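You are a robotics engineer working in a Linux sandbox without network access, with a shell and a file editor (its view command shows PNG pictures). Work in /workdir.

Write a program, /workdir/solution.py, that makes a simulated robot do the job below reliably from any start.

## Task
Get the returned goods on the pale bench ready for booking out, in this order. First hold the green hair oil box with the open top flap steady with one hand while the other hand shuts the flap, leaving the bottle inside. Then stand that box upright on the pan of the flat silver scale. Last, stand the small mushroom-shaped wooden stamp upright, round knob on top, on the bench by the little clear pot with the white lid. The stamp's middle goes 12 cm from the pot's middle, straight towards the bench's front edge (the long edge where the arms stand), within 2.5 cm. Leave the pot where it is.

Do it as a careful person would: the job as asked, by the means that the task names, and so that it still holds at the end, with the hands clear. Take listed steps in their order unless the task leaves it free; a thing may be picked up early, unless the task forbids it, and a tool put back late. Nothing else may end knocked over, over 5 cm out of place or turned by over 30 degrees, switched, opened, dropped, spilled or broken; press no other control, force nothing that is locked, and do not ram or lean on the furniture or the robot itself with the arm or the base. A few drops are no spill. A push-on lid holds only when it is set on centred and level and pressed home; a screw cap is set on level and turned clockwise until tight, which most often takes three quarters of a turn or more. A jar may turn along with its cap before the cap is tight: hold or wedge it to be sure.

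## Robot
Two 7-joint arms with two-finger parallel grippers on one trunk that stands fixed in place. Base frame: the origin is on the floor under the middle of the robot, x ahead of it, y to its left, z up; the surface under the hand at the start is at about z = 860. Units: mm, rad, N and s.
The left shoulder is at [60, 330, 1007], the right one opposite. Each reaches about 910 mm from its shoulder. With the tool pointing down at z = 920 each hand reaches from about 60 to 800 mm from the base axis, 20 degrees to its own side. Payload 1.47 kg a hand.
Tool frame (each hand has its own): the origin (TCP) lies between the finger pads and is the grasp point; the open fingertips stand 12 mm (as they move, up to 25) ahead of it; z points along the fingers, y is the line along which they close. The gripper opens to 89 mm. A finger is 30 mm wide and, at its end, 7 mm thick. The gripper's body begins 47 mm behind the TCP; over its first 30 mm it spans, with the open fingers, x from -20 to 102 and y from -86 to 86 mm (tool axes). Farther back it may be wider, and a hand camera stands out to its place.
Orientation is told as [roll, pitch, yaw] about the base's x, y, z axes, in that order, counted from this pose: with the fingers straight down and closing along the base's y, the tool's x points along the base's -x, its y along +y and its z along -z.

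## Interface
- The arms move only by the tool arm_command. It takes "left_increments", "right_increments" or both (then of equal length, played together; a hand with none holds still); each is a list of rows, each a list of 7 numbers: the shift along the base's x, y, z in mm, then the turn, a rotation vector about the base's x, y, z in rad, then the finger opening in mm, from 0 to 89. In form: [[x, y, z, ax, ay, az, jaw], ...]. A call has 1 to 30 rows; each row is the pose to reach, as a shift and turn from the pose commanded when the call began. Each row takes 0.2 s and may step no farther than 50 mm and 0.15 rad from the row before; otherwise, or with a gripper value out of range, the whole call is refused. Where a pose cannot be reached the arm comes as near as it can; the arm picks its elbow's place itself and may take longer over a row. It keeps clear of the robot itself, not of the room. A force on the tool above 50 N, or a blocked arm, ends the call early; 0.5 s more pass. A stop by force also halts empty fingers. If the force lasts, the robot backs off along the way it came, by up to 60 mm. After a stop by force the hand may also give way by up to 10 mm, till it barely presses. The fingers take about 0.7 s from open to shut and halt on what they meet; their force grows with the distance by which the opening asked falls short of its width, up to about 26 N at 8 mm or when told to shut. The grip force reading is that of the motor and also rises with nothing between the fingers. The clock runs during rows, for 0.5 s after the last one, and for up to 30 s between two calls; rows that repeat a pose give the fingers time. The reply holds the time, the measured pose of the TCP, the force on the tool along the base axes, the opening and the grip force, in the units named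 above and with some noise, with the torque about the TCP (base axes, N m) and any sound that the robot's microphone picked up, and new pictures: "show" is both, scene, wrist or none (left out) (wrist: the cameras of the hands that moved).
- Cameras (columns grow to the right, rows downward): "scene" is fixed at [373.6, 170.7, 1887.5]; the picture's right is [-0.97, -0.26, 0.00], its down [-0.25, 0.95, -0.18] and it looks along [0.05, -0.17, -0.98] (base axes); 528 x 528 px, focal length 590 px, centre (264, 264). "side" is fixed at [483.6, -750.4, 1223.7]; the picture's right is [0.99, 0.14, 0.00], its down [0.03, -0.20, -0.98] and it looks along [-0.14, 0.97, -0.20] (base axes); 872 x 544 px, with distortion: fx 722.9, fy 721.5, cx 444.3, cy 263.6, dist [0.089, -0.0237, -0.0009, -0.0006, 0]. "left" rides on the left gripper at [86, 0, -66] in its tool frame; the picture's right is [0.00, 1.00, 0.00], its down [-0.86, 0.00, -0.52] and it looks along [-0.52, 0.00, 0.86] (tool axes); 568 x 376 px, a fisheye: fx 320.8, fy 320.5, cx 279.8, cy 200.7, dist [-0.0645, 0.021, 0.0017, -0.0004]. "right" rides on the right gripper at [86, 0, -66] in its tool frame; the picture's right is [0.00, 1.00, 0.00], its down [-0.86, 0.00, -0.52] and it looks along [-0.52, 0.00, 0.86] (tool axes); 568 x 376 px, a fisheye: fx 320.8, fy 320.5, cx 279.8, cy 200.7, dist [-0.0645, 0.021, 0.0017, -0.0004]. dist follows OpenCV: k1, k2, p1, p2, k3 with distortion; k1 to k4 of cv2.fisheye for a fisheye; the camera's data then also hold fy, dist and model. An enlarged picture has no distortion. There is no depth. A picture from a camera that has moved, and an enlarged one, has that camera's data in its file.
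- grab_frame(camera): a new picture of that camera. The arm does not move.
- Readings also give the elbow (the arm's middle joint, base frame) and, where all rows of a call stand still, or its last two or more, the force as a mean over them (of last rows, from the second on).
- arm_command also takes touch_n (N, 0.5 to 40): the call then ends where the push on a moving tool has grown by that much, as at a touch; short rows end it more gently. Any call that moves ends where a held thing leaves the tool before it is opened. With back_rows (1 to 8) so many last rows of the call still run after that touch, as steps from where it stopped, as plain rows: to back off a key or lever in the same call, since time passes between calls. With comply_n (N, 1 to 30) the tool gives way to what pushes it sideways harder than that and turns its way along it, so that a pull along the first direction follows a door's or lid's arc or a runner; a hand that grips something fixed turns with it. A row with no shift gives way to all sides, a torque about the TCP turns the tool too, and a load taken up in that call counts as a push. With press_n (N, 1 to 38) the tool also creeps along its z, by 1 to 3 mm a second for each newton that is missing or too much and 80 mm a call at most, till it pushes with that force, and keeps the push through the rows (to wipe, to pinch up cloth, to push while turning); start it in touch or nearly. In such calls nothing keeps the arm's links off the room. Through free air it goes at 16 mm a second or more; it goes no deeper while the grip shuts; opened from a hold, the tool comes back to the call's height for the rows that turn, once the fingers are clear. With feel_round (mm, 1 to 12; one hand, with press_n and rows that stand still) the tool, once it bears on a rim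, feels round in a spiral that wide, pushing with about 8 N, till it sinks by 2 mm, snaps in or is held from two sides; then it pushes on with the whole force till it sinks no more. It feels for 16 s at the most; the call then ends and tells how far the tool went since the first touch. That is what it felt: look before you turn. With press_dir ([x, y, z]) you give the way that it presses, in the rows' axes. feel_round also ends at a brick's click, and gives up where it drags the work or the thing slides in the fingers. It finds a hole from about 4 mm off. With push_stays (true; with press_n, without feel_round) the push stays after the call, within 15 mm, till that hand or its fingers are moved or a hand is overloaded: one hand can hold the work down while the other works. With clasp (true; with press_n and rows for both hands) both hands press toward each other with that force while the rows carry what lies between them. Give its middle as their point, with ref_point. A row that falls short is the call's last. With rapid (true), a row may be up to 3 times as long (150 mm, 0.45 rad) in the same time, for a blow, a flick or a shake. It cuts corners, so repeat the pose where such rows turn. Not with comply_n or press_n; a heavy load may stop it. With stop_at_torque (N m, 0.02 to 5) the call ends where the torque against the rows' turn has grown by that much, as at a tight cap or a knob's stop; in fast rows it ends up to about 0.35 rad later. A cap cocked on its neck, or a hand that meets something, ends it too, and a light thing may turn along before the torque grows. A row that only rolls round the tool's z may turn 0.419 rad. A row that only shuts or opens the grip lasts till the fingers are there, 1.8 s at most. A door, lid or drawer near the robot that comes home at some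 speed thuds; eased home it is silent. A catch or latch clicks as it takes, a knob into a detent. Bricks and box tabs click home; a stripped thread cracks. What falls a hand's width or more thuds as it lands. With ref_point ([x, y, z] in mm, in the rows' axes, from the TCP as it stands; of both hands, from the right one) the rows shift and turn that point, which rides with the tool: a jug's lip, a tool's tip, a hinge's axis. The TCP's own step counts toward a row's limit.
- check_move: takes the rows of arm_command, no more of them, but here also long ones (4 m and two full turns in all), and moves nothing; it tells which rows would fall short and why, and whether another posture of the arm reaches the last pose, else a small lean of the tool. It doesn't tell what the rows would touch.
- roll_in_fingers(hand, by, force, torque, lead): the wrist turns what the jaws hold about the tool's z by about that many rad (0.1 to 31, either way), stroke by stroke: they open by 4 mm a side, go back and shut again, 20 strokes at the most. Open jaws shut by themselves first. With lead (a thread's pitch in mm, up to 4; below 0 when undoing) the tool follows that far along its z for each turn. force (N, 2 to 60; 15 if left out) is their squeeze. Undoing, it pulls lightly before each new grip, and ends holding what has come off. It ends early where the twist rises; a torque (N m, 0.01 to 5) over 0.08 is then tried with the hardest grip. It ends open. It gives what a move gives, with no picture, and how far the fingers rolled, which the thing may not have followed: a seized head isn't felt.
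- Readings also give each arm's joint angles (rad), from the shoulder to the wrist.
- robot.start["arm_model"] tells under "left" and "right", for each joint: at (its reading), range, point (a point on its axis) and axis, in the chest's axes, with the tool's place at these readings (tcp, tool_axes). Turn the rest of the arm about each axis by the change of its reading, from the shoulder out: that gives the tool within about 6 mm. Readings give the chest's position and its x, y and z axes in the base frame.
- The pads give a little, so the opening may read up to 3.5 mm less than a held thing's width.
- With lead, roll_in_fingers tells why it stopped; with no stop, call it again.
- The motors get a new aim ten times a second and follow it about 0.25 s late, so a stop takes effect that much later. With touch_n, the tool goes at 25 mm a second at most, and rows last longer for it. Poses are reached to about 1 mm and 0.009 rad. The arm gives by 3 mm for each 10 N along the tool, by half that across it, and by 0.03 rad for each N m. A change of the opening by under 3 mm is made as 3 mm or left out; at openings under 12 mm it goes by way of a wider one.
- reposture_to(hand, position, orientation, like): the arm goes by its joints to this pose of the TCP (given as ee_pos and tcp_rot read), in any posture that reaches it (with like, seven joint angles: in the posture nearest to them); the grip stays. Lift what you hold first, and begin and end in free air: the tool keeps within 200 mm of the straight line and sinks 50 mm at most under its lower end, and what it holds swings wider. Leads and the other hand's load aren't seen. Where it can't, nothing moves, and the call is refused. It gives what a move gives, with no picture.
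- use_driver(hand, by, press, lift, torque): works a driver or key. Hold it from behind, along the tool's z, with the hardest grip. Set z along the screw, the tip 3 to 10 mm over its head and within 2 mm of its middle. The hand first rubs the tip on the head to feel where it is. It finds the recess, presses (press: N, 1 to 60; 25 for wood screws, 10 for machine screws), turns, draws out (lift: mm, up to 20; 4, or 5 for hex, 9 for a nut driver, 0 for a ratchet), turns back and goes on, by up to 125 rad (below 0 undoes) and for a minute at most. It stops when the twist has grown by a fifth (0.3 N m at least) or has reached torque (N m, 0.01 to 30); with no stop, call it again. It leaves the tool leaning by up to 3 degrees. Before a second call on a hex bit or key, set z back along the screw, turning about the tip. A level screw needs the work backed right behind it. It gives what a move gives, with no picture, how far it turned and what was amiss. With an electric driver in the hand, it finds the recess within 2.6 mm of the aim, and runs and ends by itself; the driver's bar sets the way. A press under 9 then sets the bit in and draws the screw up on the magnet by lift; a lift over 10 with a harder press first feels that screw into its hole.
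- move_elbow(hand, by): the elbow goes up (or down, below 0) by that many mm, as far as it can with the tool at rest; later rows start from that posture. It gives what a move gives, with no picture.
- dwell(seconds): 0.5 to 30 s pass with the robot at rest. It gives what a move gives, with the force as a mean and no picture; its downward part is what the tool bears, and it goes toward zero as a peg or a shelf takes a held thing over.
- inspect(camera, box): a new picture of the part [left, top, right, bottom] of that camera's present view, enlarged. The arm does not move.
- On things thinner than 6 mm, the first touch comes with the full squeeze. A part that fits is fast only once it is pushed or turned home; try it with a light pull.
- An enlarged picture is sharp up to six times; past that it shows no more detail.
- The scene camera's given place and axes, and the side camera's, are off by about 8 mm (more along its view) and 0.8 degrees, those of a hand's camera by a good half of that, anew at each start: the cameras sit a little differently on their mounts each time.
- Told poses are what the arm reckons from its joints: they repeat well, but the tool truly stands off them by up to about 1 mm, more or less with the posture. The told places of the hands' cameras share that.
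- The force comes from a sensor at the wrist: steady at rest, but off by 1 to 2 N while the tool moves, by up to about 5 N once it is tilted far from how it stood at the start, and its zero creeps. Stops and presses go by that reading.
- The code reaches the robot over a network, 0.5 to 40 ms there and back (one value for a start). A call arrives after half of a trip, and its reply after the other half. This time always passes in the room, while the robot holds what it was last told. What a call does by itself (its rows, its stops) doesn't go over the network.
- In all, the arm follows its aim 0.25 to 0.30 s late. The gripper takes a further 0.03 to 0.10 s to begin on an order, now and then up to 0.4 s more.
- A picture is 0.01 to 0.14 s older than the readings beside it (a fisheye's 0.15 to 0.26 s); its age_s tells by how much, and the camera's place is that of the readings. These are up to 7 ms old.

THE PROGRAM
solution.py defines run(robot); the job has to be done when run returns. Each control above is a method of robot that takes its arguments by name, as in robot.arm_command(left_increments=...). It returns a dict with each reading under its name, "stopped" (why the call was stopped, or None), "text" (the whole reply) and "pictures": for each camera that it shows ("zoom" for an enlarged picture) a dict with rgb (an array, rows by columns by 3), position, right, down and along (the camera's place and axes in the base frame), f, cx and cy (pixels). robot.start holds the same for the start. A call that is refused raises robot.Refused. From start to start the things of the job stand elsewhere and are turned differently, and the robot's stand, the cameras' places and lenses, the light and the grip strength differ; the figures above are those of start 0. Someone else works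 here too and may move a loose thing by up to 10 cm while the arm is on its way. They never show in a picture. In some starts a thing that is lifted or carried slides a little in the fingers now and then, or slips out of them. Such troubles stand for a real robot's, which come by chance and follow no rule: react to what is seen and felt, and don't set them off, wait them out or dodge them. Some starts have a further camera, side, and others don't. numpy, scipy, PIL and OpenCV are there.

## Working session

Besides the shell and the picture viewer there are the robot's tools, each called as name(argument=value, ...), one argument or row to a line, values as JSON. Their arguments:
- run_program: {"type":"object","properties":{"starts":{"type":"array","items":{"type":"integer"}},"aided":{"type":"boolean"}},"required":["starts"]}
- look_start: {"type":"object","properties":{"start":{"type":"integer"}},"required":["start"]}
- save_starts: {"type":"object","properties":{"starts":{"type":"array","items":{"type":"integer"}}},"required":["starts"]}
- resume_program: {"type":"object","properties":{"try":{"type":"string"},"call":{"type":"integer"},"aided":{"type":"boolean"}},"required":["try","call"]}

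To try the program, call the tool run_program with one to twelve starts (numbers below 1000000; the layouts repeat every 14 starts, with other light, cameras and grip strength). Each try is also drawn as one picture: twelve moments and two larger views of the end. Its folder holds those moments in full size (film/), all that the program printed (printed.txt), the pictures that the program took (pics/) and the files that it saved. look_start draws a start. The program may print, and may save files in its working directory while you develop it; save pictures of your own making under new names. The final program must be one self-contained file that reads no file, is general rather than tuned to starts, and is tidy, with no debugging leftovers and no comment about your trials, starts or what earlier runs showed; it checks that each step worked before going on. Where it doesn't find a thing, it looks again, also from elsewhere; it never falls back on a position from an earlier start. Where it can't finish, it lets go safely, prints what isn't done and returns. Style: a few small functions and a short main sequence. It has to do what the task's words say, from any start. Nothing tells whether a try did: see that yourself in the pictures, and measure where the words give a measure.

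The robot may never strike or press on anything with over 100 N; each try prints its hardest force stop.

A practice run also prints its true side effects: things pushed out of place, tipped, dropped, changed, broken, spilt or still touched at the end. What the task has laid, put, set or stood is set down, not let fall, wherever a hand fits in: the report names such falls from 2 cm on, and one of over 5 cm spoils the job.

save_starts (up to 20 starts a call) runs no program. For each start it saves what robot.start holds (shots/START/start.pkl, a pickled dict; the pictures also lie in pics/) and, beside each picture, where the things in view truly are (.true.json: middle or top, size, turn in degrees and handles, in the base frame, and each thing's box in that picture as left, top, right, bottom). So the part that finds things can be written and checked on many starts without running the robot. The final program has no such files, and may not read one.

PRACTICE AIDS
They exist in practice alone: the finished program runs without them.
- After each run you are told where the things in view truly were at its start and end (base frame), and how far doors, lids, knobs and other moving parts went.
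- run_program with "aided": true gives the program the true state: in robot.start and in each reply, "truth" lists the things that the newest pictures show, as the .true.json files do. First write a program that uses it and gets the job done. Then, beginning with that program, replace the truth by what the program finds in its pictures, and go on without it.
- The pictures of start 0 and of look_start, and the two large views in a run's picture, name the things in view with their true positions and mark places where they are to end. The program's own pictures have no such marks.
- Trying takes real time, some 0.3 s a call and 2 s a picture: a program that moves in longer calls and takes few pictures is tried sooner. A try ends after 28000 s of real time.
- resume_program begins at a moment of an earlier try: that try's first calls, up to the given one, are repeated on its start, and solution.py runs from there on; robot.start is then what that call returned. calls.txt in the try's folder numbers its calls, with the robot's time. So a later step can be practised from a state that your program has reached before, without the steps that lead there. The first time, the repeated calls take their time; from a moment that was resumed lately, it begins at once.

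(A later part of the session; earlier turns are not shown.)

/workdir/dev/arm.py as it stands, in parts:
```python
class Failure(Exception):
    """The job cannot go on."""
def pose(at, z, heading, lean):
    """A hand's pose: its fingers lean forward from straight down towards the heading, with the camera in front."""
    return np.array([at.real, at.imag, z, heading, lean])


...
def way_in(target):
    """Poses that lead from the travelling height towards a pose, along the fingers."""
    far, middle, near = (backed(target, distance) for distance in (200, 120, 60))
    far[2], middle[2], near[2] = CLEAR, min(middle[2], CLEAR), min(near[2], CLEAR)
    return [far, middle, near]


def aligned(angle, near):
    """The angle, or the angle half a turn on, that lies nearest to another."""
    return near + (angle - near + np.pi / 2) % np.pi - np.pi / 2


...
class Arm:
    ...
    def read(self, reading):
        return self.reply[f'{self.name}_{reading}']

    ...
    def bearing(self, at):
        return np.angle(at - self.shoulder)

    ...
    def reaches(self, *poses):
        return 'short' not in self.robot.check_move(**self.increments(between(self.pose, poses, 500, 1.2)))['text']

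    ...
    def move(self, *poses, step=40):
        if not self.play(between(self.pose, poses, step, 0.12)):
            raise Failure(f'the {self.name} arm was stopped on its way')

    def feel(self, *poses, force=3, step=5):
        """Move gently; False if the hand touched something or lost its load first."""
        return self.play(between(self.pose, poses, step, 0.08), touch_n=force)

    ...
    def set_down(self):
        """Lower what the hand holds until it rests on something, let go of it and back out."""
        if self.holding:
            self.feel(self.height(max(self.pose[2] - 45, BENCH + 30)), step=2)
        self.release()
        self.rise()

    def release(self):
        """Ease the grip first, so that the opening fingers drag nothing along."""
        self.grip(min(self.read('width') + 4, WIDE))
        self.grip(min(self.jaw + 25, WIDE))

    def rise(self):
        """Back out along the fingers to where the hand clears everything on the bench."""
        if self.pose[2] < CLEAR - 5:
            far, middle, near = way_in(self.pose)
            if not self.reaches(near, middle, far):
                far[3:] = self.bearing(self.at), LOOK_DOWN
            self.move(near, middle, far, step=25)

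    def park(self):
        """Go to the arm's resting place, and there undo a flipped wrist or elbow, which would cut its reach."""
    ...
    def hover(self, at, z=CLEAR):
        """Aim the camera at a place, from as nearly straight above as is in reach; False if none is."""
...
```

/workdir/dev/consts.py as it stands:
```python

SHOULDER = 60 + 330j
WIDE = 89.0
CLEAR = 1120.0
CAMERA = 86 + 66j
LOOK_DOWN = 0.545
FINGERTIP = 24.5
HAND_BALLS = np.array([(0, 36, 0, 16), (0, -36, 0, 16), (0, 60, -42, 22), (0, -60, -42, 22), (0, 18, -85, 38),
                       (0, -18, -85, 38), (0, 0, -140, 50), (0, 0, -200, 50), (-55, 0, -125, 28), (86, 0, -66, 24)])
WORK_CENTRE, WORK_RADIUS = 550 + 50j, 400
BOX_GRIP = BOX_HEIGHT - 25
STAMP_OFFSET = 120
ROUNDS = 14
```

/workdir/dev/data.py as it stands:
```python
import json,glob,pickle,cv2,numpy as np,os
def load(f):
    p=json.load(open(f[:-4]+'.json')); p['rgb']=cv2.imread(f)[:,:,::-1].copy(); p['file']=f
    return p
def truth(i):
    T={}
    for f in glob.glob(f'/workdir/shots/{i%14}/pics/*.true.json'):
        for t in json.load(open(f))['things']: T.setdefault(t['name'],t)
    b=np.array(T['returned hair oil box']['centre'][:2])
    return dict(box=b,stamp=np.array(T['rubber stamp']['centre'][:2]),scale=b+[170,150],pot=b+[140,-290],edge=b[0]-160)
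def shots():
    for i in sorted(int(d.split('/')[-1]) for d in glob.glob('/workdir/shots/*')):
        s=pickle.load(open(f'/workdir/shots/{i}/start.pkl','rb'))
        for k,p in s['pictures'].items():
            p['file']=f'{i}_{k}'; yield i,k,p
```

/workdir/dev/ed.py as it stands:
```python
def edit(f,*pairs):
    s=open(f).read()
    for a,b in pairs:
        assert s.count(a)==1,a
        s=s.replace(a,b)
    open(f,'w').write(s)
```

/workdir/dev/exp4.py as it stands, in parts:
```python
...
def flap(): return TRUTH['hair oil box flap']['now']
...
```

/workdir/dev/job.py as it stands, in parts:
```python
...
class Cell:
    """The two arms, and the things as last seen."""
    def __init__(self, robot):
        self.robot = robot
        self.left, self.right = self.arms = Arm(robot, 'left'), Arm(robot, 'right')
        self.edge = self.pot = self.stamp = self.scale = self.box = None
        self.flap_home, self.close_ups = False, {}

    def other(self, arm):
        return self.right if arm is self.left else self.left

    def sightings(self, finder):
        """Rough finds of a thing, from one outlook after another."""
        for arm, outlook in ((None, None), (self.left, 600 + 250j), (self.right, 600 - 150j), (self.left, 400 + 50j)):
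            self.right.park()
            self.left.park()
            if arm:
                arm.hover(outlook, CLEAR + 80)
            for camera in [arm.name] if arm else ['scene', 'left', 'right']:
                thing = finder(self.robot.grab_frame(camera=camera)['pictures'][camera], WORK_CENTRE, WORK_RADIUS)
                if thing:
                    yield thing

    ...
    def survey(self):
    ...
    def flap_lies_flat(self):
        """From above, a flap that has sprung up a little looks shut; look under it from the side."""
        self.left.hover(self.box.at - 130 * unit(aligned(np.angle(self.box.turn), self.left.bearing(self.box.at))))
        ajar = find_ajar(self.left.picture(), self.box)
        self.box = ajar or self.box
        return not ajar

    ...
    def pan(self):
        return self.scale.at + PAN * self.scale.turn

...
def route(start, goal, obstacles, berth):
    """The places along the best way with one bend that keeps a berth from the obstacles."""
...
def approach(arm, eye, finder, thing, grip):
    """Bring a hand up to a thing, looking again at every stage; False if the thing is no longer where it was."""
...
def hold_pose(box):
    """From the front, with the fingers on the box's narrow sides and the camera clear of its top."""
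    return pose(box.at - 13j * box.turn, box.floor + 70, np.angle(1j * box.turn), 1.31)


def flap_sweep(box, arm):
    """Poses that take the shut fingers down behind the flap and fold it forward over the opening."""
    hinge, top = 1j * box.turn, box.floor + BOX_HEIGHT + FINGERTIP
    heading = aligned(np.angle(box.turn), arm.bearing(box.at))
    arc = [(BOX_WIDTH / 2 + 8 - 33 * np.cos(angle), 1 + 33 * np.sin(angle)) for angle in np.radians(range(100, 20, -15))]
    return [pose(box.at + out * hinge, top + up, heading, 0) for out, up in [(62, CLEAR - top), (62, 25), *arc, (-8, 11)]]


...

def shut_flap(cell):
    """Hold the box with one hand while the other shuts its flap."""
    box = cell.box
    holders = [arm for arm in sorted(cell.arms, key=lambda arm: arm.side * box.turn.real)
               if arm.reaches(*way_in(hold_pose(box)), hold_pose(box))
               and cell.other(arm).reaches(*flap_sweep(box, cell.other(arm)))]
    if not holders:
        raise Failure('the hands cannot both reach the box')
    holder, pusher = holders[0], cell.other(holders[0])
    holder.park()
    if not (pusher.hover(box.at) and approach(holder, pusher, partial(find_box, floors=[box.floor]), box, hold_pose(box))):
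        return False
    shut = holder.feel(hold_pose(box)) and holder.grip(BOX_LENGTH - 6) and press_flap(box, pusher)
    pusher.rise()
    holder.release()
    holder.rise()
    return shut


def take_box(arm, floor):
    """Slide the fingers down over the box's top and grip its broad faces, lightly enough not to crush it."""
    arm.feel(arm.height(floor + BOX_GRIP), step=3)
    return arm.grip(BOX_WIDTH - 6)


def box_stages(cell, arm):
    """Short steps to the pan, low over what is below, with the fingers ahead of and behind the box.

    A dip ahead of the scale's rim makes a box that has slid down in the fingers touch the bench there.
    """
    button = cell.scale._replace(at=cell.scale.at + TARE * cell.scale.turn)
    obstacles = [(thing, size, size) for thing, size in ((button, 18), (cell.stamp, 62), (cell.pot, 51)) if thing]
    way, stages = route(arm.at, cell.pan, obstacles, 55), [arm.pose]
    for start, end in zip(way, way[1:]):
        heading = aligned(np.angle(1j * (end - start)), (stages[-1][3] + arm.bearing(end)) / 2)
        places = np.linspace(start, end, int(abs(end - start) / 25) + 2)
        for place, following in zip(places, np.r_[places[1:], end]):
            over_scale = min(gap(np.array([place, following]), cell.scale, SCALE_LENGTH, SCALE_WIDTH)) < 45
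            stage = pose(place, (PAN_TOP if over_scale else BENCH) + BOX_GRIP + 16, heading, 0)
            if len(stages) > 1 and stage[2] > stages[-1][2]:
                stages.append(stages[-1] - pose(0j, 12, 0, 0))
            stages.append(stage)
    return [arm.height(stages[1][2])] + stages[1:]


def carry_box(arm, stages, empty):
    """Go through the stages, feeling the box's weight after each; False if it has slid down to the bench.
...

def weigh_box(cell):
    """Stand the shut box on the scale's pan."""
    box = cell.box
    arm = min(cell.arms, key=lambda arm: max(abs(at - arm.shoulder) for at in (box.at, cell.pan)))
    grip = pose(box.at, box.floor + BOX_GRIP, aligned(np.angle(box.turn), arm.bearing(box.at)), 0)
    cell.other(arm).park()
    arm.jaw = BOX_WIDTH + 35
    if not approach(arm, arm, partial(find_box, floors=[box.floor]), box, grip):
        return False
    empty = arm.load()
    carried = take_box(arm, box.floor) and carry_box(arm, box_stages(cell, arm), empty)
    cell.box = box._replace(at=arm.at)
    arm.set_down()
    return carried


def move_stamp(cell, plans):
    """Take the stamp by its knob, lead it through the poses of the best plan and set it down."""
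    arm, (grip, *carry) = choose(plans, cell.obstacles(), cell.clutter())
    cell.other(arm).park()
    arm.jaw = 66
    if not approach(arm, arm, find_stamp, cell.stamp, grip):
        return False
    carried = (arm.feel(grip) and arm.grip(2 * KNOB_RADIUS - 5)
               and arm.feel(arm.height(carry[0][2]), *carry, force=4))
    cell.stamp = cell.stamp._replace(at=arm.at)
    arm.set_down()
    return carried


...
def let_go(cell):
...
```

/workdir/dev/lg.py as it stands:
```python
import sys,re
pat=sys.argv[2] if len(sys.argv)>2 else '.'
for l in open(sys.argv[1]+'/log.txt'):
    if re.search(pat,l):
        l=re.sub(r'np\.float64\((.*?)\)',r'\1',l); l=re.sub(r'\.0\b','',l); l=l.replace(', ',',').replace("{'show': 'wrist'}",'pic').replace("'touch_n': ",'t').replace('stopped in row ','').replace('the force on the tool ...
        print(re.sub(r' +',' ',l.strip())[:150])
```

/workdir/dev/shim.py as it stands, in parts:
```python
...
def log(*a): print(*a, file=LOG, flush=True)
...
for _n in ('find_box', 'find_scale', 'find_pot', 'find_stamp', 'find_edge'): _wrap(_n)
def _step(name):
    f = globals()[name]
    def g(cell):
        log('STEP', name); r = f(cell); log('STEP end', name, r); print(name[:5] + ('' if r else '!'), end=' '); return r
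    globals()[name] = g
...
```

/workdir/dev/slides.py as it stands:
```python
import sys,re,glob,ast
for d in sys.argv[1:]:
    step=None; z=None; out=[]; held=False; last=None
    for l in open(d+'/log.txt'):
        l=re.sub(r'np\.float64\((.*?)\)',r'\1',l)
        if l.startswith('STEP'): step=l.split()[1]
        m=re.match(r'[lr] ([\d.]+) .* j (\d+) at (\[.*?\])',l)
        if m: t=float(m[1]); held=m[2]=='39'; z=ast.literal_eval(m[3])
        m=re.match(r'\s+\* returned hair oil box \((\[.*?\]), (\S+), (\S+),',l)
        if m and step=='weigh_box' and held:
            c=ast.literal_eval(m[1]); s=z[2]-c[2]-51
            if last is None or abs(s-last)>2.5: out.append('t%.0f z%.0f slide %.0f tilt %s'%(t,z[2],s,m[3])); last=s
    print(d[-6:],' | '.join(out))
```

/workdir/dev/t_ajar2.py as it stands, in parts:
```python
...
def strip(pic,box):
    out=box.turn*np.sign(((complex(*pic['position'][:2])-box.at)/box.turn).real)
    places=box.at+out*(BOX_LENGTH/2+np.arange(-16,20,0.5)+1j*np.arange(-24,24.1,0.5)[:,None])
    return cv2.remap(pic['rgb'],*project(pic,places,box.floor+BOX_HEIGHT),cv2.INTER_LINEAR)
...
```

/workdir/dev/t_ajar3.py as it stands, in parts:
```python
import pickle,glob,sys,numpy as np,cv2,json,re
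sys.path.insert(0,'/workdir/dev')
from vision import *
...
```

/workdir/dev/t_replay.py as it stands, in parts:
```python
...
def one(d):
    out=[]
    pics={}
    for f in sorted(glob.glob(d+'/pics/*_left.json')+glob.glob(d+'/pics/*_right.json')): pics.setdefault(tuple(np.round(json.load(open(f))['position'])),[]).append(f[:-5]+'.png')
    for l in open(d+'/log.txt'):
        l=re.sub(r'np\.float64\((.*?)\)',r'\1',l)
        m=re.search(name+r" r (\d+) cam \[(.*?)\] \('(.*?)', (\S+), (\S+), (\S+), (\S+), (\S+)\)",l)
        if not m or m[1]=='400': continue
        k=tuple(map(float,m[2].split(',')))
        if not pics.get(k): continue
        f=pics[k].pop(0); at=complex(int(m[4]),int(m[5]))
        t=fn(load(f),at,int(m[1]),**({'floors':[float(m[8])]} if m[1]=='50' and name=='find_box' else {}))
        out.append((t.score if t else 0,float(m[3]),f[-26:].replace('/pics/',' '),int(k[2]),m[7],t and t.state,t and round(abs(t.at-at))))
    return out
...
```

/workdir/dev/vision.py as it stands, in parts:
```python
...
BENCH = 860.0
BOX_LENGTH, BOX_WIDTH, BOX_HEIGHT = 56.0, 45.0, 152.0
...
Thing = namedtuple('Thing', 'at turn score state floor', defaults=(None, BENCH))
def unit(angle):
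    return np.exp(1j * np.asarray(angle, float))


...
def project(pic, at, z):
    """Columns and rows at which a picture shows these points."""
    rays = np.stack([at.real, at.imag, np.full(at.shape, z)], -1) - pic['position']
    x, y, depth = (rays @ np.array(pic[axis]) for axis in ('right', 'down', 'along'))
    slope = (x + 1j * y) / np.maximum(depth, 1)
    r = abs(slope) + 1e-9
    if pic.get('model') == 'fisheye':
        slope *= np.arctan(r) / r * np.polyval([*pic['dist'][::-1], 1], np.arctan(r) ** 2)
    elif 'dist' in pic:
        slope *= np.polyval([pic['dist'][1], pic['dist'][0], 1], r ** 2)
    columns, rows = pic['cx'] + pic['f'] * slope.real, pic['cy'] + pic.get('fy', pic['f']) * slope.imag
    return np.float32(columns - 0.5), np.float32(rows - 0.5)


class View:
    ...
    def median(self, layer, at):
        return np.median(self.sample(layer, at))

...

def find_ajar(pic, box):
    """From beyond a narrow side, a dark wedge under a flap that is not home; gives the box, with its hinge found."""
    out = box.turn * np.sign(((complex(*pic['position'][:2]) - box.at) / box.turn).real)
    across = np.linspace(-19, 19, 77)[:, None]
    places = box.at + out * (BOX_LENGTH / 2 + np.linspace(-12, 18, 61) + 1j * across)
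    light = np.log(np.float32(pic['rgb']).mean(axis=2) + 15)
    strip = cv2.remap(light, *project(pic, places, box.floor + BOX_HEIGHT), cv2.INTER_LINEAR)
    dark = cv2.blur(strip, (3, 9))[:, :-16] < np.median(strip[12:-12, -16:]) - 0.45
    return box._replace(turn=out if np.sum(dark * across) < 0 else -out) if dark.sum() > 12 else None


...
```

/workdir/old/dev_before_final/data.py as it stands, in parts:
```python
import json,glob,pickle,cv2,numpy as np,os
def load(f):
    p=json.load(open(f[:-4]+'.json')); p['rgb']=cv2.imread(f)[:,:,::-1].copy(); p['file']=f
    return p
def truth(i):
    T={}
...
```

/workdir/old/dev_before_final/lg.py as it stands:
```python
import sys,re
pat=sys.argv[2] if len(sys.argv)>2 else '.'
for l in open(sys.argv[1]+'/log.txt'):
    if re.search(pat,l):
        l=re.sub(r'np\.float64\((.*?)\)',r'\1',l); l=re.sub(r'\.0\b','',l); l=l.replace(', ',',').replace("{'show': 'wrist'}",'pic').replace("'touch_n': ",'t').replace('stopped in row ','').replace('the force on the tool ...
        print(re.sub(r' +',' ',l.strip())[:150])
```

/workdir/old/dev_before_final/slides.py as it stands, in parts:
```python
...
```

```bash
cd /workdir && cat > dev/t_ajar4.py <<'E'
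import sys,re,glob; sys.path[:0]=['/workdir/dev']
from data import *; from vision import *
import inspect
src=inspect.getsource(find_ajar).replace('def find_ajar','def margin').split('    dark =')[0]+"    return (cv2.blur(strip, (3, 9))[:, :-16] - np.median(strip[12:-12, -16:])).min()\n"
exec(src)
for d in sys.argv[1:]:
    pics={}; out=[]; step=None
    for f in sorted(glob.glob(d+'/pics/*_left.json')+glob.glob(d+'/pics/*_right.json')): pics.setdefault(tuple(np.round(json.load(open(f))['position'])),[]).append(f[:-5]+'.png')
    for l in open(d+'/log.txt'):
        l=re.sub(r'np\.float64\((.*?)\)',r'\1',l)
        if l.startswith('STEP'): step=l.split()[1]
        m=re.search(r"find_box r (\d+) cam \[(.*?)\] \('(.*?)', (\S+), (\S+), (\S+), (\S+), (\S+)\)",l)
        if not m or m[1]!='50' or step!='weigh_box': continue
        k=tuple(map(float,m[2].split(',')))
        if not pics.get(k): continue
        f=pics[k].pop(0); box=Thing(complex(int(m[4]),int(m[5])),unit(np.radians(int(m[6]))),1,'shut',float(m[8]))
        out.append('%.2f'%margin(load(f),box))
    print(d[-6:],*out,end=' | ')
E
python3 dev/t_ajar4.py runs/017* runs/018* runs/021* runs/024* runs/026* runs/028*
```

```text
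art135 -0.12 -0.15 -0.08 | art141 -0.13 -0.14 -0.13 | art143 -0.14 -0.14 -0.09 -0.21 -0.24 -0.30 | art147 -0.13 -0.15 -0.15 | art151 -0.14 -0.15 -0.14 | art153 -0.15 -0.15 -0.11 | art200 -0.09 -0.12 -0.09 | art202 -0.14 -0.14 -0.15 | art204 -0.11 -0.16 -0.19 | art206 -0.14 -0.15 -0.18 | art208 -0.15 -0.17 -0.20 | art210 -0.15 -0.14 -0.15 | art211 -0.15 -0.17 -0.17 | art212 -0.13 -0.14 -0.17 | art213 -0.12 -0.14 -0.14 | art215 -0.13 -0.14 -0.14 | art218 -0.16 -0.17 -0.12 | art221 -0.18 -0.16 -0.17 | art224 | art226 -0.13 -0.15 -0.15 | art229 -0.14 -0.17 -0.13 | art230 | art224 -0.15 -0.14 -0.12 | art230 -0.16 -0.17 -0.22 | art236 -0.16 -0.18 -0.19 | art230 -0.16 -0.18 -0.17 | art234 -0.15 -0.13 -0.13 | art228 -0.14 -0.14 -0.14 | art230 -0.16 -0.16 -0.21 -0.67 -0.74 -1.12 | 
```

```bash
cd /workdir/dev && python3 - <<'E'
from ed import edit
edit('job.py', ('''        self.left.hover(self.box.at - 130''','''        self.right.park()
        self.left.hover(self.box.at - 130'''))
edit('shim.py', ("def _step(name):", '''_ajar = find_ajar
def find_ajar(pic, box):
    t = _ajar(pic, box); log('   SEE ajar', t and round(float(np.degrees(np.angle(t.turn)))), bool(t)); return t
def _step(name):'''))
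E
cat > exp5.py <<'E'


# dev scenario: flap ajar, on the pan or on the bench
_run = run
def run(robot):
    cell = Cell(robot); cell.survey()
    box, arm = cell.box, cell.left
    sweep = flap_sweep(box, arm); arm.jaw = 0
    arm.move(sweep[0]); arm.feel(*sweep[1:], force=7); arm.rise()
    cell.box = box._replace(state='shut'); weigh_box(cell); let_go(cell); log('STEP scenario set')
    class R:
        def __getattr__(s, n): return getattr(robot, n)
    r = R(); r.start = robot.dwell(seconds=0.5)
    _run(r)
E
cd .. && ./build.sh vision.py consts.py arm.py job.py shim.py exp5.py
```

```text
(no output)
```

run_program(
  starts=[239,246,244],
  aided=true,
)

```text
start 239: the program ran to its end; ended at 214 s after 151 calls; force stops 0; side effects: none; picture: runs/033_start239/film.png
truly, at the start (base frame, mm): returned hair oil box middle [460.0, 100.0, 936.0], turned 0.0 degrees; hair oil box flap middle [460.0, 126.0, 1037.0], turned to 100.0 degrees (shut 0.0, open 160.0); check scale pan top [648.0, 250.0, 878.0], turned -90.0 degrees; rubber stamp middle [625.0, 116.0, 899.0], turned -90.0 degrees; bench front strip top [420.0, -50.0, 860.0], turned -90.0 degrees; hair oil flask middle [460.0, 100.0, 933.0], turned 0.0 degrees; sample pot lid middle [600.0, -190.0, 897.0], turned -90.0 degrees; check scale tare button middle [544.0, 195.0, 879.0], slid to -0.0 (shut 0.0, open 2.0); sample pot middle [600.0, -190.0, 880.0], turned -90.0 degrees
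truly, at the end (base frame, mm): returned hair oil box middle [651.0, 248.0, 954.0], turned -95.0 degrees; hair oil box flap middle [650.0, 248.0, 1036.0], turned to 14.3 degrees (shut 0.0, open 160.0); check scale pan top [648.0, 250.0, 878.0], turned -90.0 degrees; rubber stamp middle [625.0, 116.0, 899.0], turned -90.0 degrees; bench front strip top [420.0, -50.0, 860.0], turned -90.0 degrees; check scale tare button middle [544.0, 195.0, 879.0], slid to -0.0 (shut 0.0, open 2.0); hair oil flask middle [652.0, 247.0, 951.0], turned -97.0 degrees; sample pot lid middle [600.0, -190.0, 897.0], turned -90.0 degrees; sample pot middle [600.0, -190.0, 880.0], turned -90.0 degrees; return slip card middle [490.0, 500.0, 860.0], turned -90.0 degrees; check scale middle [630.0, 250.0, 869.0], turned -90.0 degrees
truly, parts that move: hair oil box flap turns from 0 (shut) to 160 (open) degrees: 100 at the start, 14.3 to 100 on the way, 14.3 at the end; check scale tare button slides from 0 (shut) to 2 (open) mm: -0 at the start, -0 to -0 on the way, -0 at the end; slate blue tester bottle pump slides from 0 (shut) to 8 (open) mm: -0 at the start, -0 to -0 on the way, -0 at the end; copper brown shampoo bottle pump slides from 0 (shut) to 8 (open) mm: -0 at the start, -0 to -0 on the way, -0 at the end; green print key slides from 0 (shut) to 4 (open) mm: -0 at the start, -0 to -0 on the way, -0 at the end; ticket station power switch turns from -8 (shut) to 8 (open) degrees: 8 at the start, 8 to 8 on the way, 8 at the end; ticket roll lid turns from 0 (shut) to 105 (open) degrees: -0 at the start, -0 to -0 on the way, -0 at the end
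weigh Trouble: the hands cannot both reach the box.
Trouble: the hands cannot both reach the box.
Trouble: the hands cannot both reach the box.
Not done: shutting the box's flap, standing the box on the scale, standing the stamp by the pot.

start 246: the program ran to its end; ended at 203 s after 145 calls; force stops 0; side effects: none; picture: runs/033_start246/film.png
truly, at the start (base frame, mm): returned hair oil box middle [460.0, 150.0, 936.0], turned 0.0 degrees; hair oil box flap middle [460.0, 176.0, 1037.0], turned to 100.0 degrees (shut 0.0, open 160.0); check scale pan top [648.0, 300.0, 878.0], turned -90.0 degrees; rubber stamp middle [712.0, 79.0, 899.0], turned -90.0 degrees; bench front strip top [420.0, 0.0, 860.0], turned -90.0 degrees; hair oil flask middle [460.0, 150.0, 933.0], turned 0.0 degrees
truly, at the end (base frame, mm): returned hair oil box middle [650.0, 305.0, 954.0], turned -25.0 degrees; hair oil box flap middle [650.0, 303.0, 1036.0], turned to 13.6 degrees (shut 0.0, open 160.0); check scale pan top [648.0, 300.0, 878.0], turned -90.0 degrees; rubber stamp middle [712.0, 79.0, 899.0], turned -90.0 degrees; bench front strip top [420.0, 0.0, 860.0], turned -90.0 degrees; check scale tare button middle [544.0, 245.0, 879.0], slid to -0.0 (shut 0.0, open 2.0); hair oil flask middle [650.0, 305.0, 951.0], turned -25.0 degrees; sample pot lid middle [600.0, -140.0, 897.0], turned -90.0 degrees; check scale middle [630.0, 300.0, 869.0], turned -90.0 degrees; sample pot middle [600.0, -140.0, 880.0], turned -90.0 degrees; return slip card middle [490.0, 550.0, 860.0], turned -90.0 degrees
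truly, parts that move: hair oil box flap turns from 0 (shut) to 160 (open) degrees: 100 at the start, 13.6 to 100 on the way, 13.6 at the end; check scale tare button slides from 0 (shut) to 2 (open) mm: -0 at the start, -0 to -0 on the way, -0 at the end; copper brown shampoo bottle pump slides from 0 (shut) to 8 (open) mm: -0 at the start, -0 to -0 on the way, -0 at the end; slate blue tester bottle pump slides from 0 (shut) to 8 (open) mm: -0 at the start, -0 to -0 on the way, -0 at the end; green print key slides from 0 (shut) to 4 (open) mm: -0 at the start, -0 to -0 on the way, -0 at the end; ticket station power switch turns from -8 (shut) to 8 (open) degrees: 8 at the start, 8 to 8 on the way, 8 at the end; ticket roll lid turns from 0 (shut) to 105 (open) degrees: -0 at the start, -0 to -0 on the way, -0 at the end
weigh Trouble: the hands cannot both reach the box.
Trouble: the hands cannot both reach the box.
Trouble: the hands cannot both reach the box.
Not done: shutting the box's flap, standing the box on the scale, standing the stamp by the pot.

start 244: the program ran to its end; ended at 318 s after 215 calls; force stops 0; side effects: none; picture: runs/033_start244/film.png
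truly, at the start (base frame, mm): returned hair oil box middle [410.0, 50.0, 936.0], turned 0.0 degrees; hair oil box flap middle [410.0, 76.0, 1037.0], turned to 100.0 degrees (shut 0.0, open 160.0); check scale pan top [598.0, 200.0, 878.0], turned -90.0 degrees; rubber stamp middle [614.0, -3.0, 899.0], turned -90.0 degrees; bench front strip top [370.0, -100.0, 860.0], turned -90.0 degrees; hair oil flask middle [410.0, 50.0, 933.0], turned 0.0 degrees; sample pot lid middle [550.0, -240.0, 897.0], turned -90.0 degrees; sample pot middle [550.0, -240.0, 880.0], turned -90.0 degrees; check scale tare button middle [494.0, 145.0, 879.0], slid to -0.0 (shut 0.0, open 2.0)
truly, at the end (base frame, mm): returned hair oil box middle [602.0, 204.0, 954.0], turned -45.0 degrees; hair oil box flap middle [600.0, 203.0, 1030.0], turned to 0.0 degrees (shut 0.0, open 160.0); check scale pan top [598.0, 200.0, 878.0], turned -90.0 degrees; rubber stamp middle [429.0, -238.0, 899.0], turned -107.0 degrees; bench front strip top [370.0, -100.0, 860.0], turned -90.0 degrees; sample pot lid middle [550.0, -240.0, 897.0], turned -90.0 degrees; hair oil flask middle [601.0, 205.0, 951.0], turned -42.0 degrees; check scale tare button middle [494.0, 145.0, 879.0], slid to -0.0 (shut 0.0, open 2.0); sample pot middle [550.0, -240.0, 880.0], turned -90.0 degrees; return slip card middle [440.0, 450.0, 860.0], turned -90.0 degrees; check scale middle [580.0, 200.0, 869.0], turned -90.0 degrees; old yellow offer ticket middle [580.0, 370.0, 860.0], turned -102.0 degrees
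truly, parts that move: hair oil box flap turns from 0 (shut) to 160 (open) degrees: 100 at the start, -0 to 100 on the way, 0 at the end; check scale tare button slides from 0 (shut) to 2 (open) mm: -0 at the start, -0 to -0 on the way, -0 at the end; copper brown shampoo bottle pump slides from 0 (shut) to 8 (open) mm: -0 at the start, -0 to -0 on the way, -0 at the end; slate blue tester bottle pump slides from 0 (shut) to 8 (open) mm: -0 at the start, -0 to -0 on the way, -0 at the end; green print key slides from 0 (shut) to 4 (open) mm: -0 at the start, -0 to -0 on the way, -0 at the end; ticket station power switch turns from -8 (shut) to 8 (open) degrees: 8 at the start, 8 to 8 on the way, 8 at the end; ticket roll lid turns from 0 (shut) to 105 (open) degrees: -0 at the start, -0 to -0 on the way, -0 at the end
weigh shut_ weigh place Done.
```

```bash
cd /workdir/dev && python3 - <<'E'
from ed import edit
s=open('job.py').read()
a=s.index('def shut_flap'); b=s.index('def take_box'); c=s.index('def move_stamp')
box_part=s[b:c]
box_part=box_part.replace('''def box_stages(cell, arm):
    """Short steps to the pan, low''','''def box_stages(cell, arm, goal):
    """Short steps to the goal, low''').replace('route(arm.at, cell.pan,','route(arm.at, goal,')
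w=box_part.index('def weigh_box')
box_part=box_part[:w]+'''def move_box(cell, goal, turn=None):
    """Take the box by its top, carry it to the goal and stand it there, turned as given."""
    box = cell.box
    arm = min(cell.arms, key=lambda arm: max(abs(at - arm.shoulder) for at in (box.at, goal)))
    grip = pose(box.at, box.floor + BOX_GRIP, aligned(np.angle(box.turn), arm.bearing(box.at)), 0)
    cell.other(arm).park()
    arm.jaw = BOX_WIDTH + 35
    if not approach(arm, arm, partial(find_box, floors=[box.floor]), box, grip):
        return False
    stages, empty = box_stages(cell, arm, goal), arm.load()
    if turn:
        stages.append(pose(goal, stages[-1][2], grip[3] + np.angle(turn / box.turn), 0))
    carried = take_box(arm, box.floor) and carry_box(arm, stages, empty)
    cell.box = box._replace(at=arm.at)
    arm.set_down()
    return carried


'''
shut='''def shut_flap(cell):
    """Hold the box with one hand while the other shuts its flap.

    A box whose flap has sprung up again on the way is first brought back to where both hands could work on it.
    """
    box = cell.box
    holders = [arm for arm in sorted(cell.arms, key=lambda arm: arm.side * box.turn.real)
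               if arm.reaches(*way_in(hold_pose(box)), hold_pose(box))
               and cell.other(arm).reaches(*flap_sweep(box, cell.other(arm)))]
    if cell.held_box and box.state == 'shut' and (box.floor > BENCH or not holders):
        move_box(cell, cell.held_box.at, cell.held_box.turn)
        return False
    if not holders:
        raise Failure('the hands cannot both reach the box')
    holder, pusher = holders[0], cell.other(holders[0])
    holder.park()
    finder = partial(find_box, floors=[box.floor])
    if not (pusher.hover(box.at) and approach(holder, pusher, finder, box, hold_pose(box))):
        return False
    shut = holder.feel(hold_pose(box)) and holder.grip(BOX_LENGTH - 6) and press_flap(box, pusher)
    cell.held_box = box
    pusher.rise()
    holder.release()
    holder.rise()
    return shut


def weigh_box(cell):
    """Stand the shut box on the scale's pan."""
    return move_box(cell, cell.pan)


'''
s=s[:a]+box_part+shut+s[c:]
open('job.py','w').write(s)
edit('job.py', ("self.scale = self.box = None","self.scale = self.box = self.held_box = None"))
E
cat > exp5.py <<'E'


# dev scenario: the first pressing leaves the flap ajar, and the first side look is skipped
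_press, _flat, ONCE = press_flap, Cell.flap_lies_flat, {'press', 'flat'}
def press_flap(box, arm):
    if 'press' not in ONCE: return _press(box, arm)
    ONCE.remove('press'); sweep = flap_sweep(box, arm); arm.jaw = 0
    arm.move(sweep[0]); arm.feel(*sweep[1:], force=7); return True
def flat(cell):
    if 'flat' not in ONCE: return _flat(cell)
    ONCE.remove('flat'); return True
Cell.flap_lies_flat = flat
E
cd .. && ./build.sh vision.py consts.py arm.py job.py shim.py exp5.py; sed -n '/^def box_stages/,/^def carry_box/p' dev/job.py
```

```text
def box_stages(cell, arm, goal):
    """Short steps to the goal, low over what is below, with the fingers ahead of and behind the box.

    A dip ahead of the scale's rim makes a box that has slid down in the fingers touch the bench there.
    """
    button = cell.scale._replace(at=cell.scale.at + TARE * cell.scale.turn)
    obstacles = [(thing, size, size) for thing, size in ((button, 18), (cell.stamp, 62), (cell.pot, 51)) if thing]
    way, stages = route(arm.at, goal, obstacles, 55), [arm.pose]
    for start, end in zip(way, way[1:]):
        heading = aligned(np.angle(1j * (end - start)), (stages[-1][3] + arm.bearing(end)) / 2)
        places = np.linspace(start, end, int(abs(end - start) / 25) + 2)
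        for place, following in zip(places, np.r_[places[1:], end]):
            over_scale = min(gap(np.array([place, following]), cell.scale, SCALE_LENGTH, SCALE_WIDTH)) < 45
            stage = pose(place, (PAN_TOP if over_scale else BENCH) + BOX_GRIP + 16, heading, 0)
            if len(stages) > 1 and stage[2] > stages[-1][2]:
                stages.append(stages[-1] - pose(0j, 12, 0, 0))
            stages.append(stage)
    return [arm.height(stages[1][2])] + stages[1:]


def carry_box(arm, stages, empty):
```

run_program(
  starts=[239,246,245],
  aided=true,
)

```text
start 239: the program ran to its end; ended at 494 s after 339 calls; force stops 0; side effects: none; picture: runs/034_start239/film.png
truly, at the start (base frame, mm): returned hair oil box middle [460.0, 100.0, 936.0], turned 0.0 degrees; hair oil box flap middle [460.0, 126.0, 1037.0], turned to 100.0 degrees (shut 0.0, open 160.0); check scale pan top [648.0, 250.0, 878.0], turned -90.0 degrees; rubber stamp middle [625.0, 116.0, 899.0], turned -90.0 degrees; bench front strip top [420.0, -50.0, 860.0], turned -90.0 degrees; hair oil flask middle [460.0, 100.0, 933.0], turned 0.0 degrees; sample pot lid middle [600.0, -190.0, 897.0], turned -90.0 degrees; check scale tare button middle [544.0, 195.0, 879.0], slid to -0.0 (shut 0.0, open 2.0); sample pot middle [600.0, -190.0, 880.0], turned -90.0 degrees
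truly, at the end (base frame, mm): returned hair oil box middle [651.0, 248.0, 954.0], turned -95.0 degrees; hair oil box flap middle [650.0, 248.0, 1030.0], turned to -0.0 degrees (shut 0.0, open 160.0); check scale pan top [648.0, 250.0, 878.0], turned -90.0 degrees; rubber stamp middle [476.0, -182.0, 899.0], turned -107.0 degrees; bench front strip top [420.0, -50.0, 860.0], turned -90.0 degrees; check scale tare button middle [544.0, 195.0, 879.0], slid to -0.0 (shut 0.0, open 2.0); hair oil flask middle [651.0, 248.0, 951.0], turned -94.0 degrees; sample pot lid middle [600.0, -190.0, 897.0], turned -90.0 degrees; sample pot middle [600.0, -190.0, 880.0], turned -90.0 degrees; return slip card middle [490.0, 500.0, 860.0], turned -90.0 degrees; check scale middle [630.0, 250.0, 869.0], turned -90.0 degrees
truly, parts that move: hair oil box flap turns from 0 (shut) to 160 (open) degrees: 100 at the start, -0 to 100 on the way, -0 at the end; check scale tare button slides from 0 (shut) to 2 (open) mm: -0 at the start, -0 to -0 on the way, -0 at the end; slate blue tester bottle pump slides from 0 (shut) to 8 (open) mm: -0 at the start, -0 to -0 on the way, -0 at the end; copper brown shampoo bottle pump slides from 0 (shut) to 8 (open) mm: -0 at the start, -0 to -0 on the way, -0 at the end; green print key slides from 0 (shut) to 4 (open) mm: -0 at the start, -0 to -0 on the way, -0 at the end; ticket station power switch turns from -8 (shut) to 8 (open) degrees: 8 at the start, 8 to 8 on the way, 8 at the end; ticket roll lid turns from 0 (shut) to 105 (open) degrees: -0 at the start, -0 to -0 on the way, -0 at the end; spray bottle trigger turns from 0 (shut) to 20 (open) degrees: -0 at the start, -0 to -0 on the way, -0 at the end
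shut_ weigh shut_! shut_ weigh place Done.

start 246: the program ran to its end; ended at 474 s after 321 calls; force stops 0; side effects: none; picture: runs/034_start246/film.png
truly, at the start (base frame, mm): returned hair oil box middle [460.0, 150.0, 936.0], turned 0.0 degrees; hair oil box flap middle [460.0, 176.0, 1037.0], turned to 100.0 degrees (shut 0.0, open 160.0); check scale pan top [648.0, 300.0, 878.0], turned -90.0 degrees; rubber stamp middle [712.0, 79.0, 899.0], turned -90.0 degrees; bench front strip top [420.0, 0.0, 860.0], turned -90.0 degrees; hair oil flask middle [460.0, 150.0, 933.0], turned 0.0 degrees
truly, at the end (base frame, mm): returned hair oil box middle [651.0, 305.0, 954.0], turned -24.0 degrees; hair oil box flap middle [650.0, 303.0, 1030.0], turned to -0.0 degrees (shut 0.0, open 160.0); check scale pan top [648.0, 300.0, 878.0], turned -90.0 degrees; rubber stamp middle [477.0, -136.0, 899.0], turned -97.0 degrees; bench front strip top [420.0, 0.0, 860.0], turned -90.0 degrees; check scale tare button middle [544.0, 245.0, 879.0], slid to -0.0 (shut 0.0, open 2.0); hair oil flask middle [650.0, 307.0, 951.0], turned -23.0 degrees; sample pot lid middle [600.0, -140.0, 897.0], turned -90.0 degrees; check scale middle [630.0, 300.0, 869.0], turned -90.0 degrees; sample pot middle [600.0, -140.0, 880.0], turned -90.0 degrees; return slip card middle [490.0, 550.0, 860.0], turned -90.0 degrees
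truly, parts that move: hair oil box flap turns from 0 (shut) to 160 (open) degrees: 100 at the start, -0 to 100 on the way, -0 at the end; check scale tare button slides from 0 (shut) to 2 (open) mm: -0 at the start, -0 to -0 on the way, -0 at the end; copper brown shampoo bottle pump slides from 0 (shut) to 8 (open) mm: -0 at the start, -0 to -0 on the way, -0 at the end; slate blue tester bottle pump slides from 0 (shut) to 8 (open) mm: -0 at the start, -0 to -0 on the way, -0 at the end; green print key slides from 0 (shut) to 4 (open) mm: -0 at the start, -0 to -0 on the way, -0 at the end; ticket station power switch turns from -8 (shut) to 8 (open) degrees: 8 at the start, 8 to 8 on the way, 8 at the end; ticket roll lid turns from 0 (shut) to 105 (open) degrees: -0 at the start, -0 to -0 on the way, -0 at the end
shut_ weigh shut_! shut_ weigh place Done.

start 245: the program ran to its end; ended at 669 s after 487 calls; force stops 0; side effects: none; picture: runs/034_start245/film.png
truly, at the start (base frame, mm): returned hair oil box middle [460.0, 100.0, 936.0], turned 0.0 degrees; hair oil box flap middle [460.0, 126.0, 1037.0], turned to 100.0 degrees (shut 0.0, open 160.0); check scale pan top [648.0, 250.0, 878.0], turned -90.0 degrees; rubber stamp middle [642.0, 100.0, 899.0], turned -90.0 degrees; bench front strip top [420.0, -50.0, 860.0], turned -90.0 degrees; hair oil flask middle [460.0, 100.0, 933.0], turned 0.0 degrees; check scale tare button middle [544.0, 195.0, 879.0], slid to -0.0 (shut 0.0, open 2.0); check scale middle [630.0, 250.0, 869.0], turned -90.0 degrees
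truly, at the end (base frame, mm): returned hair oil box middle [641.0, 244.0, 954.0], turned -97.0 degrees; hair oil box flap middle [639.0, 245.0, 1030.0], turned to -0.0 degrees (shut 0.0, open 160.0); check scale pan top [648.0, 250.0, 878.0], turned -90.0 degrees; rubber stamp middle [477.0, -192.0, 899.0], turned -112.0 degrees; bench front strip top [420.0, -50.0, 860.0], turned -90.0 degrees; check scale tare button middle [544.0, 195.0, 879.0], slid to -0.0 (shut 0.0, open 2.0); hair oil flask middle [640.0, 244.0, 951.0], turned -98.0 degrees; sample pot lid middle [600.0, -190.0, 897.0], turned -90.0 degrees; sample pot middle [600.0, -190.0, 880.0], turned -90.0 degrees; return slip card middle [490.0, 500.0, 860.0], turned -90.0 degrees; check scale middle [630.0, 250.0, 869.0], turned -90.0 degrees
truly, parts that move: hair oil box flap turns from 0 (shut) to 160 (open) degrees: 100 at the start, 0 to 100 on the way, -0 at the end; check scale tare button slides from 0 (shut) to 2 (open) mm: -0 at the start, -0 to -0 on the way, -0 at the end; copper brown shampoo bottle pump slides from 0 (shut) to 8 (open) mm: -0 at the start, -0 to -0 on the way, -0 at the end; slate blue tester bottle pump slides from 0 (shut) to 8 (open) mm: -0 at the start, -0 to -0 on the way, -0 at the end; green print key slides from 0 (shut) to 4 (open) mm: -0 at the start, -0 to -0 on the way, -0 at the end; ticket station power switch turns from -8 (shut) to 8 (open) degrees: 8 at the start, 8 to 8 on the way, 8 at the end; ticket roll lid turns from 0 (shut) to 105 (open) degrees: -0 at the start, -0 to -0 on the way, -0 at the end
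shut_ weigh shut_! shut_! shut_! shut_! shut_! shut_ weigh place place Done.
```

```bash
cd /workdir && python3 dev/lg.py runs/034_start245 'STEP|STOP|ajar|find_box|j 49' | cut -c1-170; python3 dev/slides.py runs/034_start245; awk '/STEP place_stamp/{c=1} c' runs/034_start245/log.txt | grep -E 'rubber stamp|STEP|find_stamp r 130' | cut -c1-150
```

```text
SEE find_box r 400 cam [437,-76,1892] ('0.70',458,98,-3,'open',860)
SEE find_box r 130 cam [458,98,1222] ('0.88',454,102,0,'open',860)
STEP shut_flap
SEE find_box r 50 cam [454,102,1222] ('0.88',454,102,0,'open',860)
SEE find_box r 50 cam [454,102,1222] ('0.88',454,102,0,'open',860)
SEE find_box r 50 cam [454,102,1222] ('0.88',454,102,0,'open',860)
STEP end shut_flap True
SEE find_box r 130 cam [453,102,1222] ('0.77',448,104,0,'shut',860)
STEP weigh_box
SEE find_box r 50 cam [534,104,1186] ('0.69',442,100,177,'shut',860)
SEE find_box r 50 cam [534,104,1173] ('0.69',442,100,-3,'shut',860)
SEE find_box r 50 cam [534,103,1114] ('0.48',440,100,-3,'shut',860)
l 161.3 [644,250,976,-1.68,0] j 39 at [644.6,250.5,1009.3] F [-0.6,0.3,-1] w 44.1 12.5 {t3} STOP 9 (left hand): force; the c
STEP end weigh_box True
SEE find_box r 130 cam [643,249,1221] ('0.78',636,244,84,'shut',878)
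SEE ajar -96 True
STEP shut_flap
SEE find_box r 50 cam [626,158,1186] ('0.53',644,258,84,'shut',878)
STEP end shut_flap False
SEE find_box r 130 cam [635,243,1221] ('0.78',636,244,84,'shut',878)
SEE ajar -96 True
STEP shut_flap
SEE find_box r 50 cam [626,158,1186] ('0.52',644,256,84,'shut',878)
SEE find_box r 50 cam [626,158,1186] ('0.52',644,256,84,'shut',878)
SEE find_box r 50 cam [626,157,1131] ('0.53',642,260,-102,'shut',878)
STEP end shut_flap False
SEE find_box r 130 cam [635,243,1221] ('0.80',636,246,84,'shut',878)
SEE ajar -96 True
STEP shut_flap
SEE find_box r 50 cam [626,160,1186] ('0.52',644,258,84,'shut',878)
SEE find_box r 50 cam [626,160,1186] ('0.52',644,258,84,'shut',878)
SEE find_box r 50 cam [626,159,1131] ('0.55',642,260,-99,'shut',878)
STEP end shut_flap False
SEE find_box r 130 cam [636,246,1222] ('0.79',636,244,-96,'shut',878)
SEE ajar -96 True
STEP shut_flap
SEE find_box r 50 cam [627,158,1186] ('0.54',644,256,84,'shut',878)
SEE find_box r 50 cam [627,158,1186] ('0.54',644,256,84,'shut',878)
SEE find_box r 50 cam [626,158,1131] ('0.55',642,260,-99,'shut',878)
STEP end shut_flap False
SEE find_box r 130 cam [636,244,1222] ('0.79',636,246,84,'shut',878)
SEE ajar -96 True
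STEP shut_flap
SEE find_box r 50 cam [627,159,1186] ('0.53',644,256,84,'shut',878)
SEE find_box r 50 cam [627,159,1186] ('0.54',644,256,84,'shut',878)
SEE find_box r 50 cam [627,159,1131] ('0.55',642,258,-99,'shut',878)
l 341.6 [614.43,248.57,1021,-1.69,0] j 39 at [623.4,246.9,1023.1] F [-0.6,0.5,0.2] w 44.1 14.4 {t3} STOP 5 (left hand): force; the c
l 342.9 [623.4,246.9,1023.1,-1.69,0] j 49 at [624.3,247.4,1021.3] F [-0.6,0.3,0.3] w 49 0.1
l 346 [623.4,246.9,987,-1.69,0] j 49 at [624,247.4,985.1] F [-0.5,0.4,0.5] w 49.8 0.5 {t3} thud
l 395.3 [454,102,958,0,0] j 39 at [454.5,103.1,968.1] F [-0.6,0.3,-1.7] w 48.6 23.7 {t3} STOP 19 (left hand): force; the
STEP end shut_flap False
SEE find_box r 130 cam [454,102,1221] ('0.77',448,106,0,'shut',860)
SEE ajar None False
STEP shut_flap
SEE find_box r 50 cam [448,106,1221] ('0.78',448,106,0,'shut',860)
SEE find_box r 50 cam [448,106,1221] ('0.79',448,106,0,'shut',860)
SEE find_box r 50 cam [448,106,1221] ('0.79',448,106,0,'shut',860)
l 450.1 [448,98,1029.5,-0,0] j 0 at [448.3,97.8,1038] F [-0.8,0.5,1.1] w 0 21.5 {t6} STOP 15 (left hand): force; the
STEP end shut_flap True
SEE find_box r 130 cam [448,106,1222] ('0.78',442,108,-180,'shut',860)
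SEE ajar None False
STEP weigh_box
SEE find_box r 50 cam [527,107,1186] ('0.84',440,104,0,'shut',860)
SEE find_box r 50 cam [528,107,1173] ('0.84',440,104,0,'shut',860)
SEE find_box r 50 cam [528,107,1113] ('0.74',440,104,-180,'shut',860)
l 546 [642,250,976,-1.69,0] j 39 at [641.8,250.2,1001.4] F [-0.5,0.7,-1.7] w 44.8 15 {t3} STOP 13 (left hand): force; the
l 547 [641.8,250.2,1001.4,-1.69,-0] j 49 at [642,250.1,1001.9] F [-0.42,0.68,-0.39] w 49 0.1
STEP end weigh_box True
SEE find_box r 130 cam [642,249,1222] ('0.75',634,242,84,'shut',860)
SEE ajar None False
STEP place_stamp
r 603.5 [478,-192,890,0.72,0.55] j 26 at [477.1,-191.7,922.7] F [-0.4,-0.1,0] w 29.6 16.4 {t3} STOP 7 (right hand): force; the
STEP end place_stamp True
SEE find_box r 130 cam [633,241,1221] ('0.78',634,244,84,'shut',878)
SEE ajar None False
STEP place_stamp
l 643.9 [478,-192,890,-0.9,0.55] j 26 at [477.8,-192.9,917] F [-0.2,0.3,0.9] w 30.8 18.4 {t3} STOP 10 (left hand): force; the
STEP end place_stamp True
SEE find_box r 130 cam [633,244,1221] ('0.77',634,244,-96,'shut',860)
SEE ajar None False
art245 t111 z987 slide 0 tilt 0 | t146 z1021 slide 4 tilt 1 | t494 z987 slide -0 tilt 1 | t546 z1001 slide -4 tilt 0
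STEP place_stamp
      * rubber stamp ([480.0, -196.0, 911.0], -112.0, 17, None)
      * rubber stamp ([480.0, -196.0, 903.0], -113.0, 17, None)
      * rubber stamp ([480.0, -196.0, 901.0], -111.0, 12, None)
      * rubber stamp ([488.0, -200.0, 899.0], -112.0, 0, None)
STEP end place_stamp True
   SEE find_stamp r 130 cam [478.0, -192.0, 1222.0] ('0.88', 487, -202, -24, 'upright', 860.0)
STEP place_stamp
      * rubber stamp ([486.0, -201.0, 899.0], -112.0, 0, None)
      * rubber stamp ([477.0, -191.0, 913.0], -112.0, 0, None)
      * rubber stamp ([477.0, -192.0, 899.0], -112.0, 0, None)
STEP end place_stamp True
   SEE find_stamp r 130 cam [478.0, -192.0, 1221.0] ('0.87', 476, -194, 160, 'upright', 860.0)
```

```bash
cd /workdir && cat > dev/t_appr.py <<'E'
import sys,re,numpy as np
R={}
for d in sys.argv[1:]:
    last={}; step=None; k=0
    try: L=open(d+'/log.txt').read()
    except: continue
    for l in re.sub(r'np\.float64\((.*?)\)',r'\1',L).split('\n'):
        if l.startswith('STEP'): step=l.split()[1]; k=0
        m=re.search(r"SEE (\w+) r (\d+) cam \[(.*?)\] (None|\('(.*?)', (\S+), (\S+), (\S+), (\S+), (\S+)\))",l)
        if not m or m[2]=='400': continue
        if m[4]=='None': R.setdefault((m[1],m[2],step if m[2]=='50' else '',k%3 if m[2]=='50' else 0),[]).append((0,0,d[-12:])); k+=m[2]=='50'; continue
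        at=complex(int(m[6]),int(m[7]))
        if m[2]=='130': last[m[1]]=at; R.setdefault((m[1],'130','',0),[]).append((float(m[5]),0,d[-12:])); continue
        R.setdefault((m[1],'50',step,k%3),[]).append((float(m[5]),abs(at-last[m[1]]),d[-12:])); k+=1
for key,v in sorted(R.items(),key=str):
    print(key,len(v),'score',[(s,d[:3]+d[-4:]) for s,_,d in sorted(v)[:5]],'dist',[(round(x),d[:3]+d[-4:]) for _,x,d in sorted(v,key=lambda r:-r[1])[:4] if x])
E
python3 dev/t_appr.py runs/01[78]* runs/02[1-6]* runs/028* runs/034_start239 runs/034_start246
```

```text
('find_box', '130', '', 0) 197 score [(0, '018t208'), (0, '018t208'), (0, '018t208'), (0, '018t208'), (0, '018t208')] dist []
('find_box', '50', 'shut_flap', 0) 36 score [(0.57, '034t239'), (0.58, '034t246'), (0.71, '034t239'), (0.76, '034t246'), (0.81, '028t230')] dist [(7, '034t239'), (3, '018t202'), (3, '034t246'), (2, '018t204')]
('find_box', '50', 'shut_flap', 1) 36 score [(0.57, '034t239'), (0.58, '034t246'), (0.72, '034t239'), (0.76, '034t246'), (0.79, '028t230')] dist [(7, '034t239'), (3, '018t202'), (3, '034t246'), (2, '018t204')]
('find_box', '50', 'shut_flap', 2) 36 score [(0.57, '034t246'), (0.6, '034t239'), (0.73, '034t239'), (0.75, '034t246'), (0.79, '028t230')] dist [(9, '034t239'), (4, '034t246'), (3, '018t202'), (2, '017t143')]
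('find_box', '50', 'weigh_box', 0) 36 score [(0.66, '017t143'), (0.67, '021t226'), (0.67, '034t239'), (0.71, '018t200'), (0.71, '028t230')] dist [(6, '021t221'), (6, '034t246'), (4, '017t141'), (4, '017t151')]
('find_box', '50', 'weigh_box', 1) 36 score [(0.66, '017t143'), (0.67, '018t200'), (0.67, '021t226'), (0.67, '034t239'), (0.71, '028t230')] dist [(6, '021t221'), (6, '034t246'), (4, '017t151'), (4, '018t202')]
('find_box', '50', 'weigh_box', 2) 36 score [(0.52, '017t135'), (0.52, '018t200'), (0.53, '034t239'), (0.54, '017t143'), (0.54, '017t153')] dist [(8, '017t153'), (6, '018t200'), (6, '017t135'), (6, '017t143')]
('find_pot', '130', '', 0) 189 score [(0.77, '018t200'), (0.77, '018t200'), (0.78, '017t151'), (0.78, '018t200'), (0.78, '026t234')] dist []
('find_scale', '130', '', 0) 192 score [(0.61, '018t200'), (0.62, '018t200'), (0.63, '018t200'), (0.66, '018t200'), (0.7, '018t204')] dist []
('find_stamp', '130', '', 0) 208 score [(0, '024t230'), (0, '024t230'), (0, '024t230'), (0, '024t230'), (0, '024t230')] dist []
('find_stamp', '50', 'place_stamp', 0) 54 score [(0, '024t224'), (0, '024t224'), (0, '024t224'), (0, '024t224'), (0, '024t224')] dist [(12, '018t206'), (12, '028t230'), (11, '025t224'), (11, '026t230')]
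('find_stamp', '50', 'place_stamp', 1) 42 score [(0.81, '021t229'), (0.82, '018t204'), (0.82, '025t236'), (0.83, '018t213'), (0.83, '021t226')] dist [(12, '026t230'), (12, '018t206'), (12, '028t230'), (11, '025t224')]
('find_stamp', '50', 'place_stamp', 2) 42 score [(0.79, '018t204'), (0.81, '021t229'), (0.82, '025t236'), (0.83, '034t239'), (0.83, '018t211')] dist [(14, '028t230'), (14, '026t230'), (12, '018t206'), (11, '025t224')]
('find_stamp', '50', None, 0) 2 score [(0.84, '021t229'), (0.85, '021t218')] dist [(5, '021t229'), (3, '021t218')]
('find_stamp', '50', None, 1) 2 score [(0.82, '021t229'), (0.91, '021t218')] dist [(4, '021t229'), (3, '021t218')]
('find_stamp', '50', None, 2) 2 score [(0.79, '021t229'), (0.95, '021t218')] dist [(4, '021t218'), (4, '021t229')]
```

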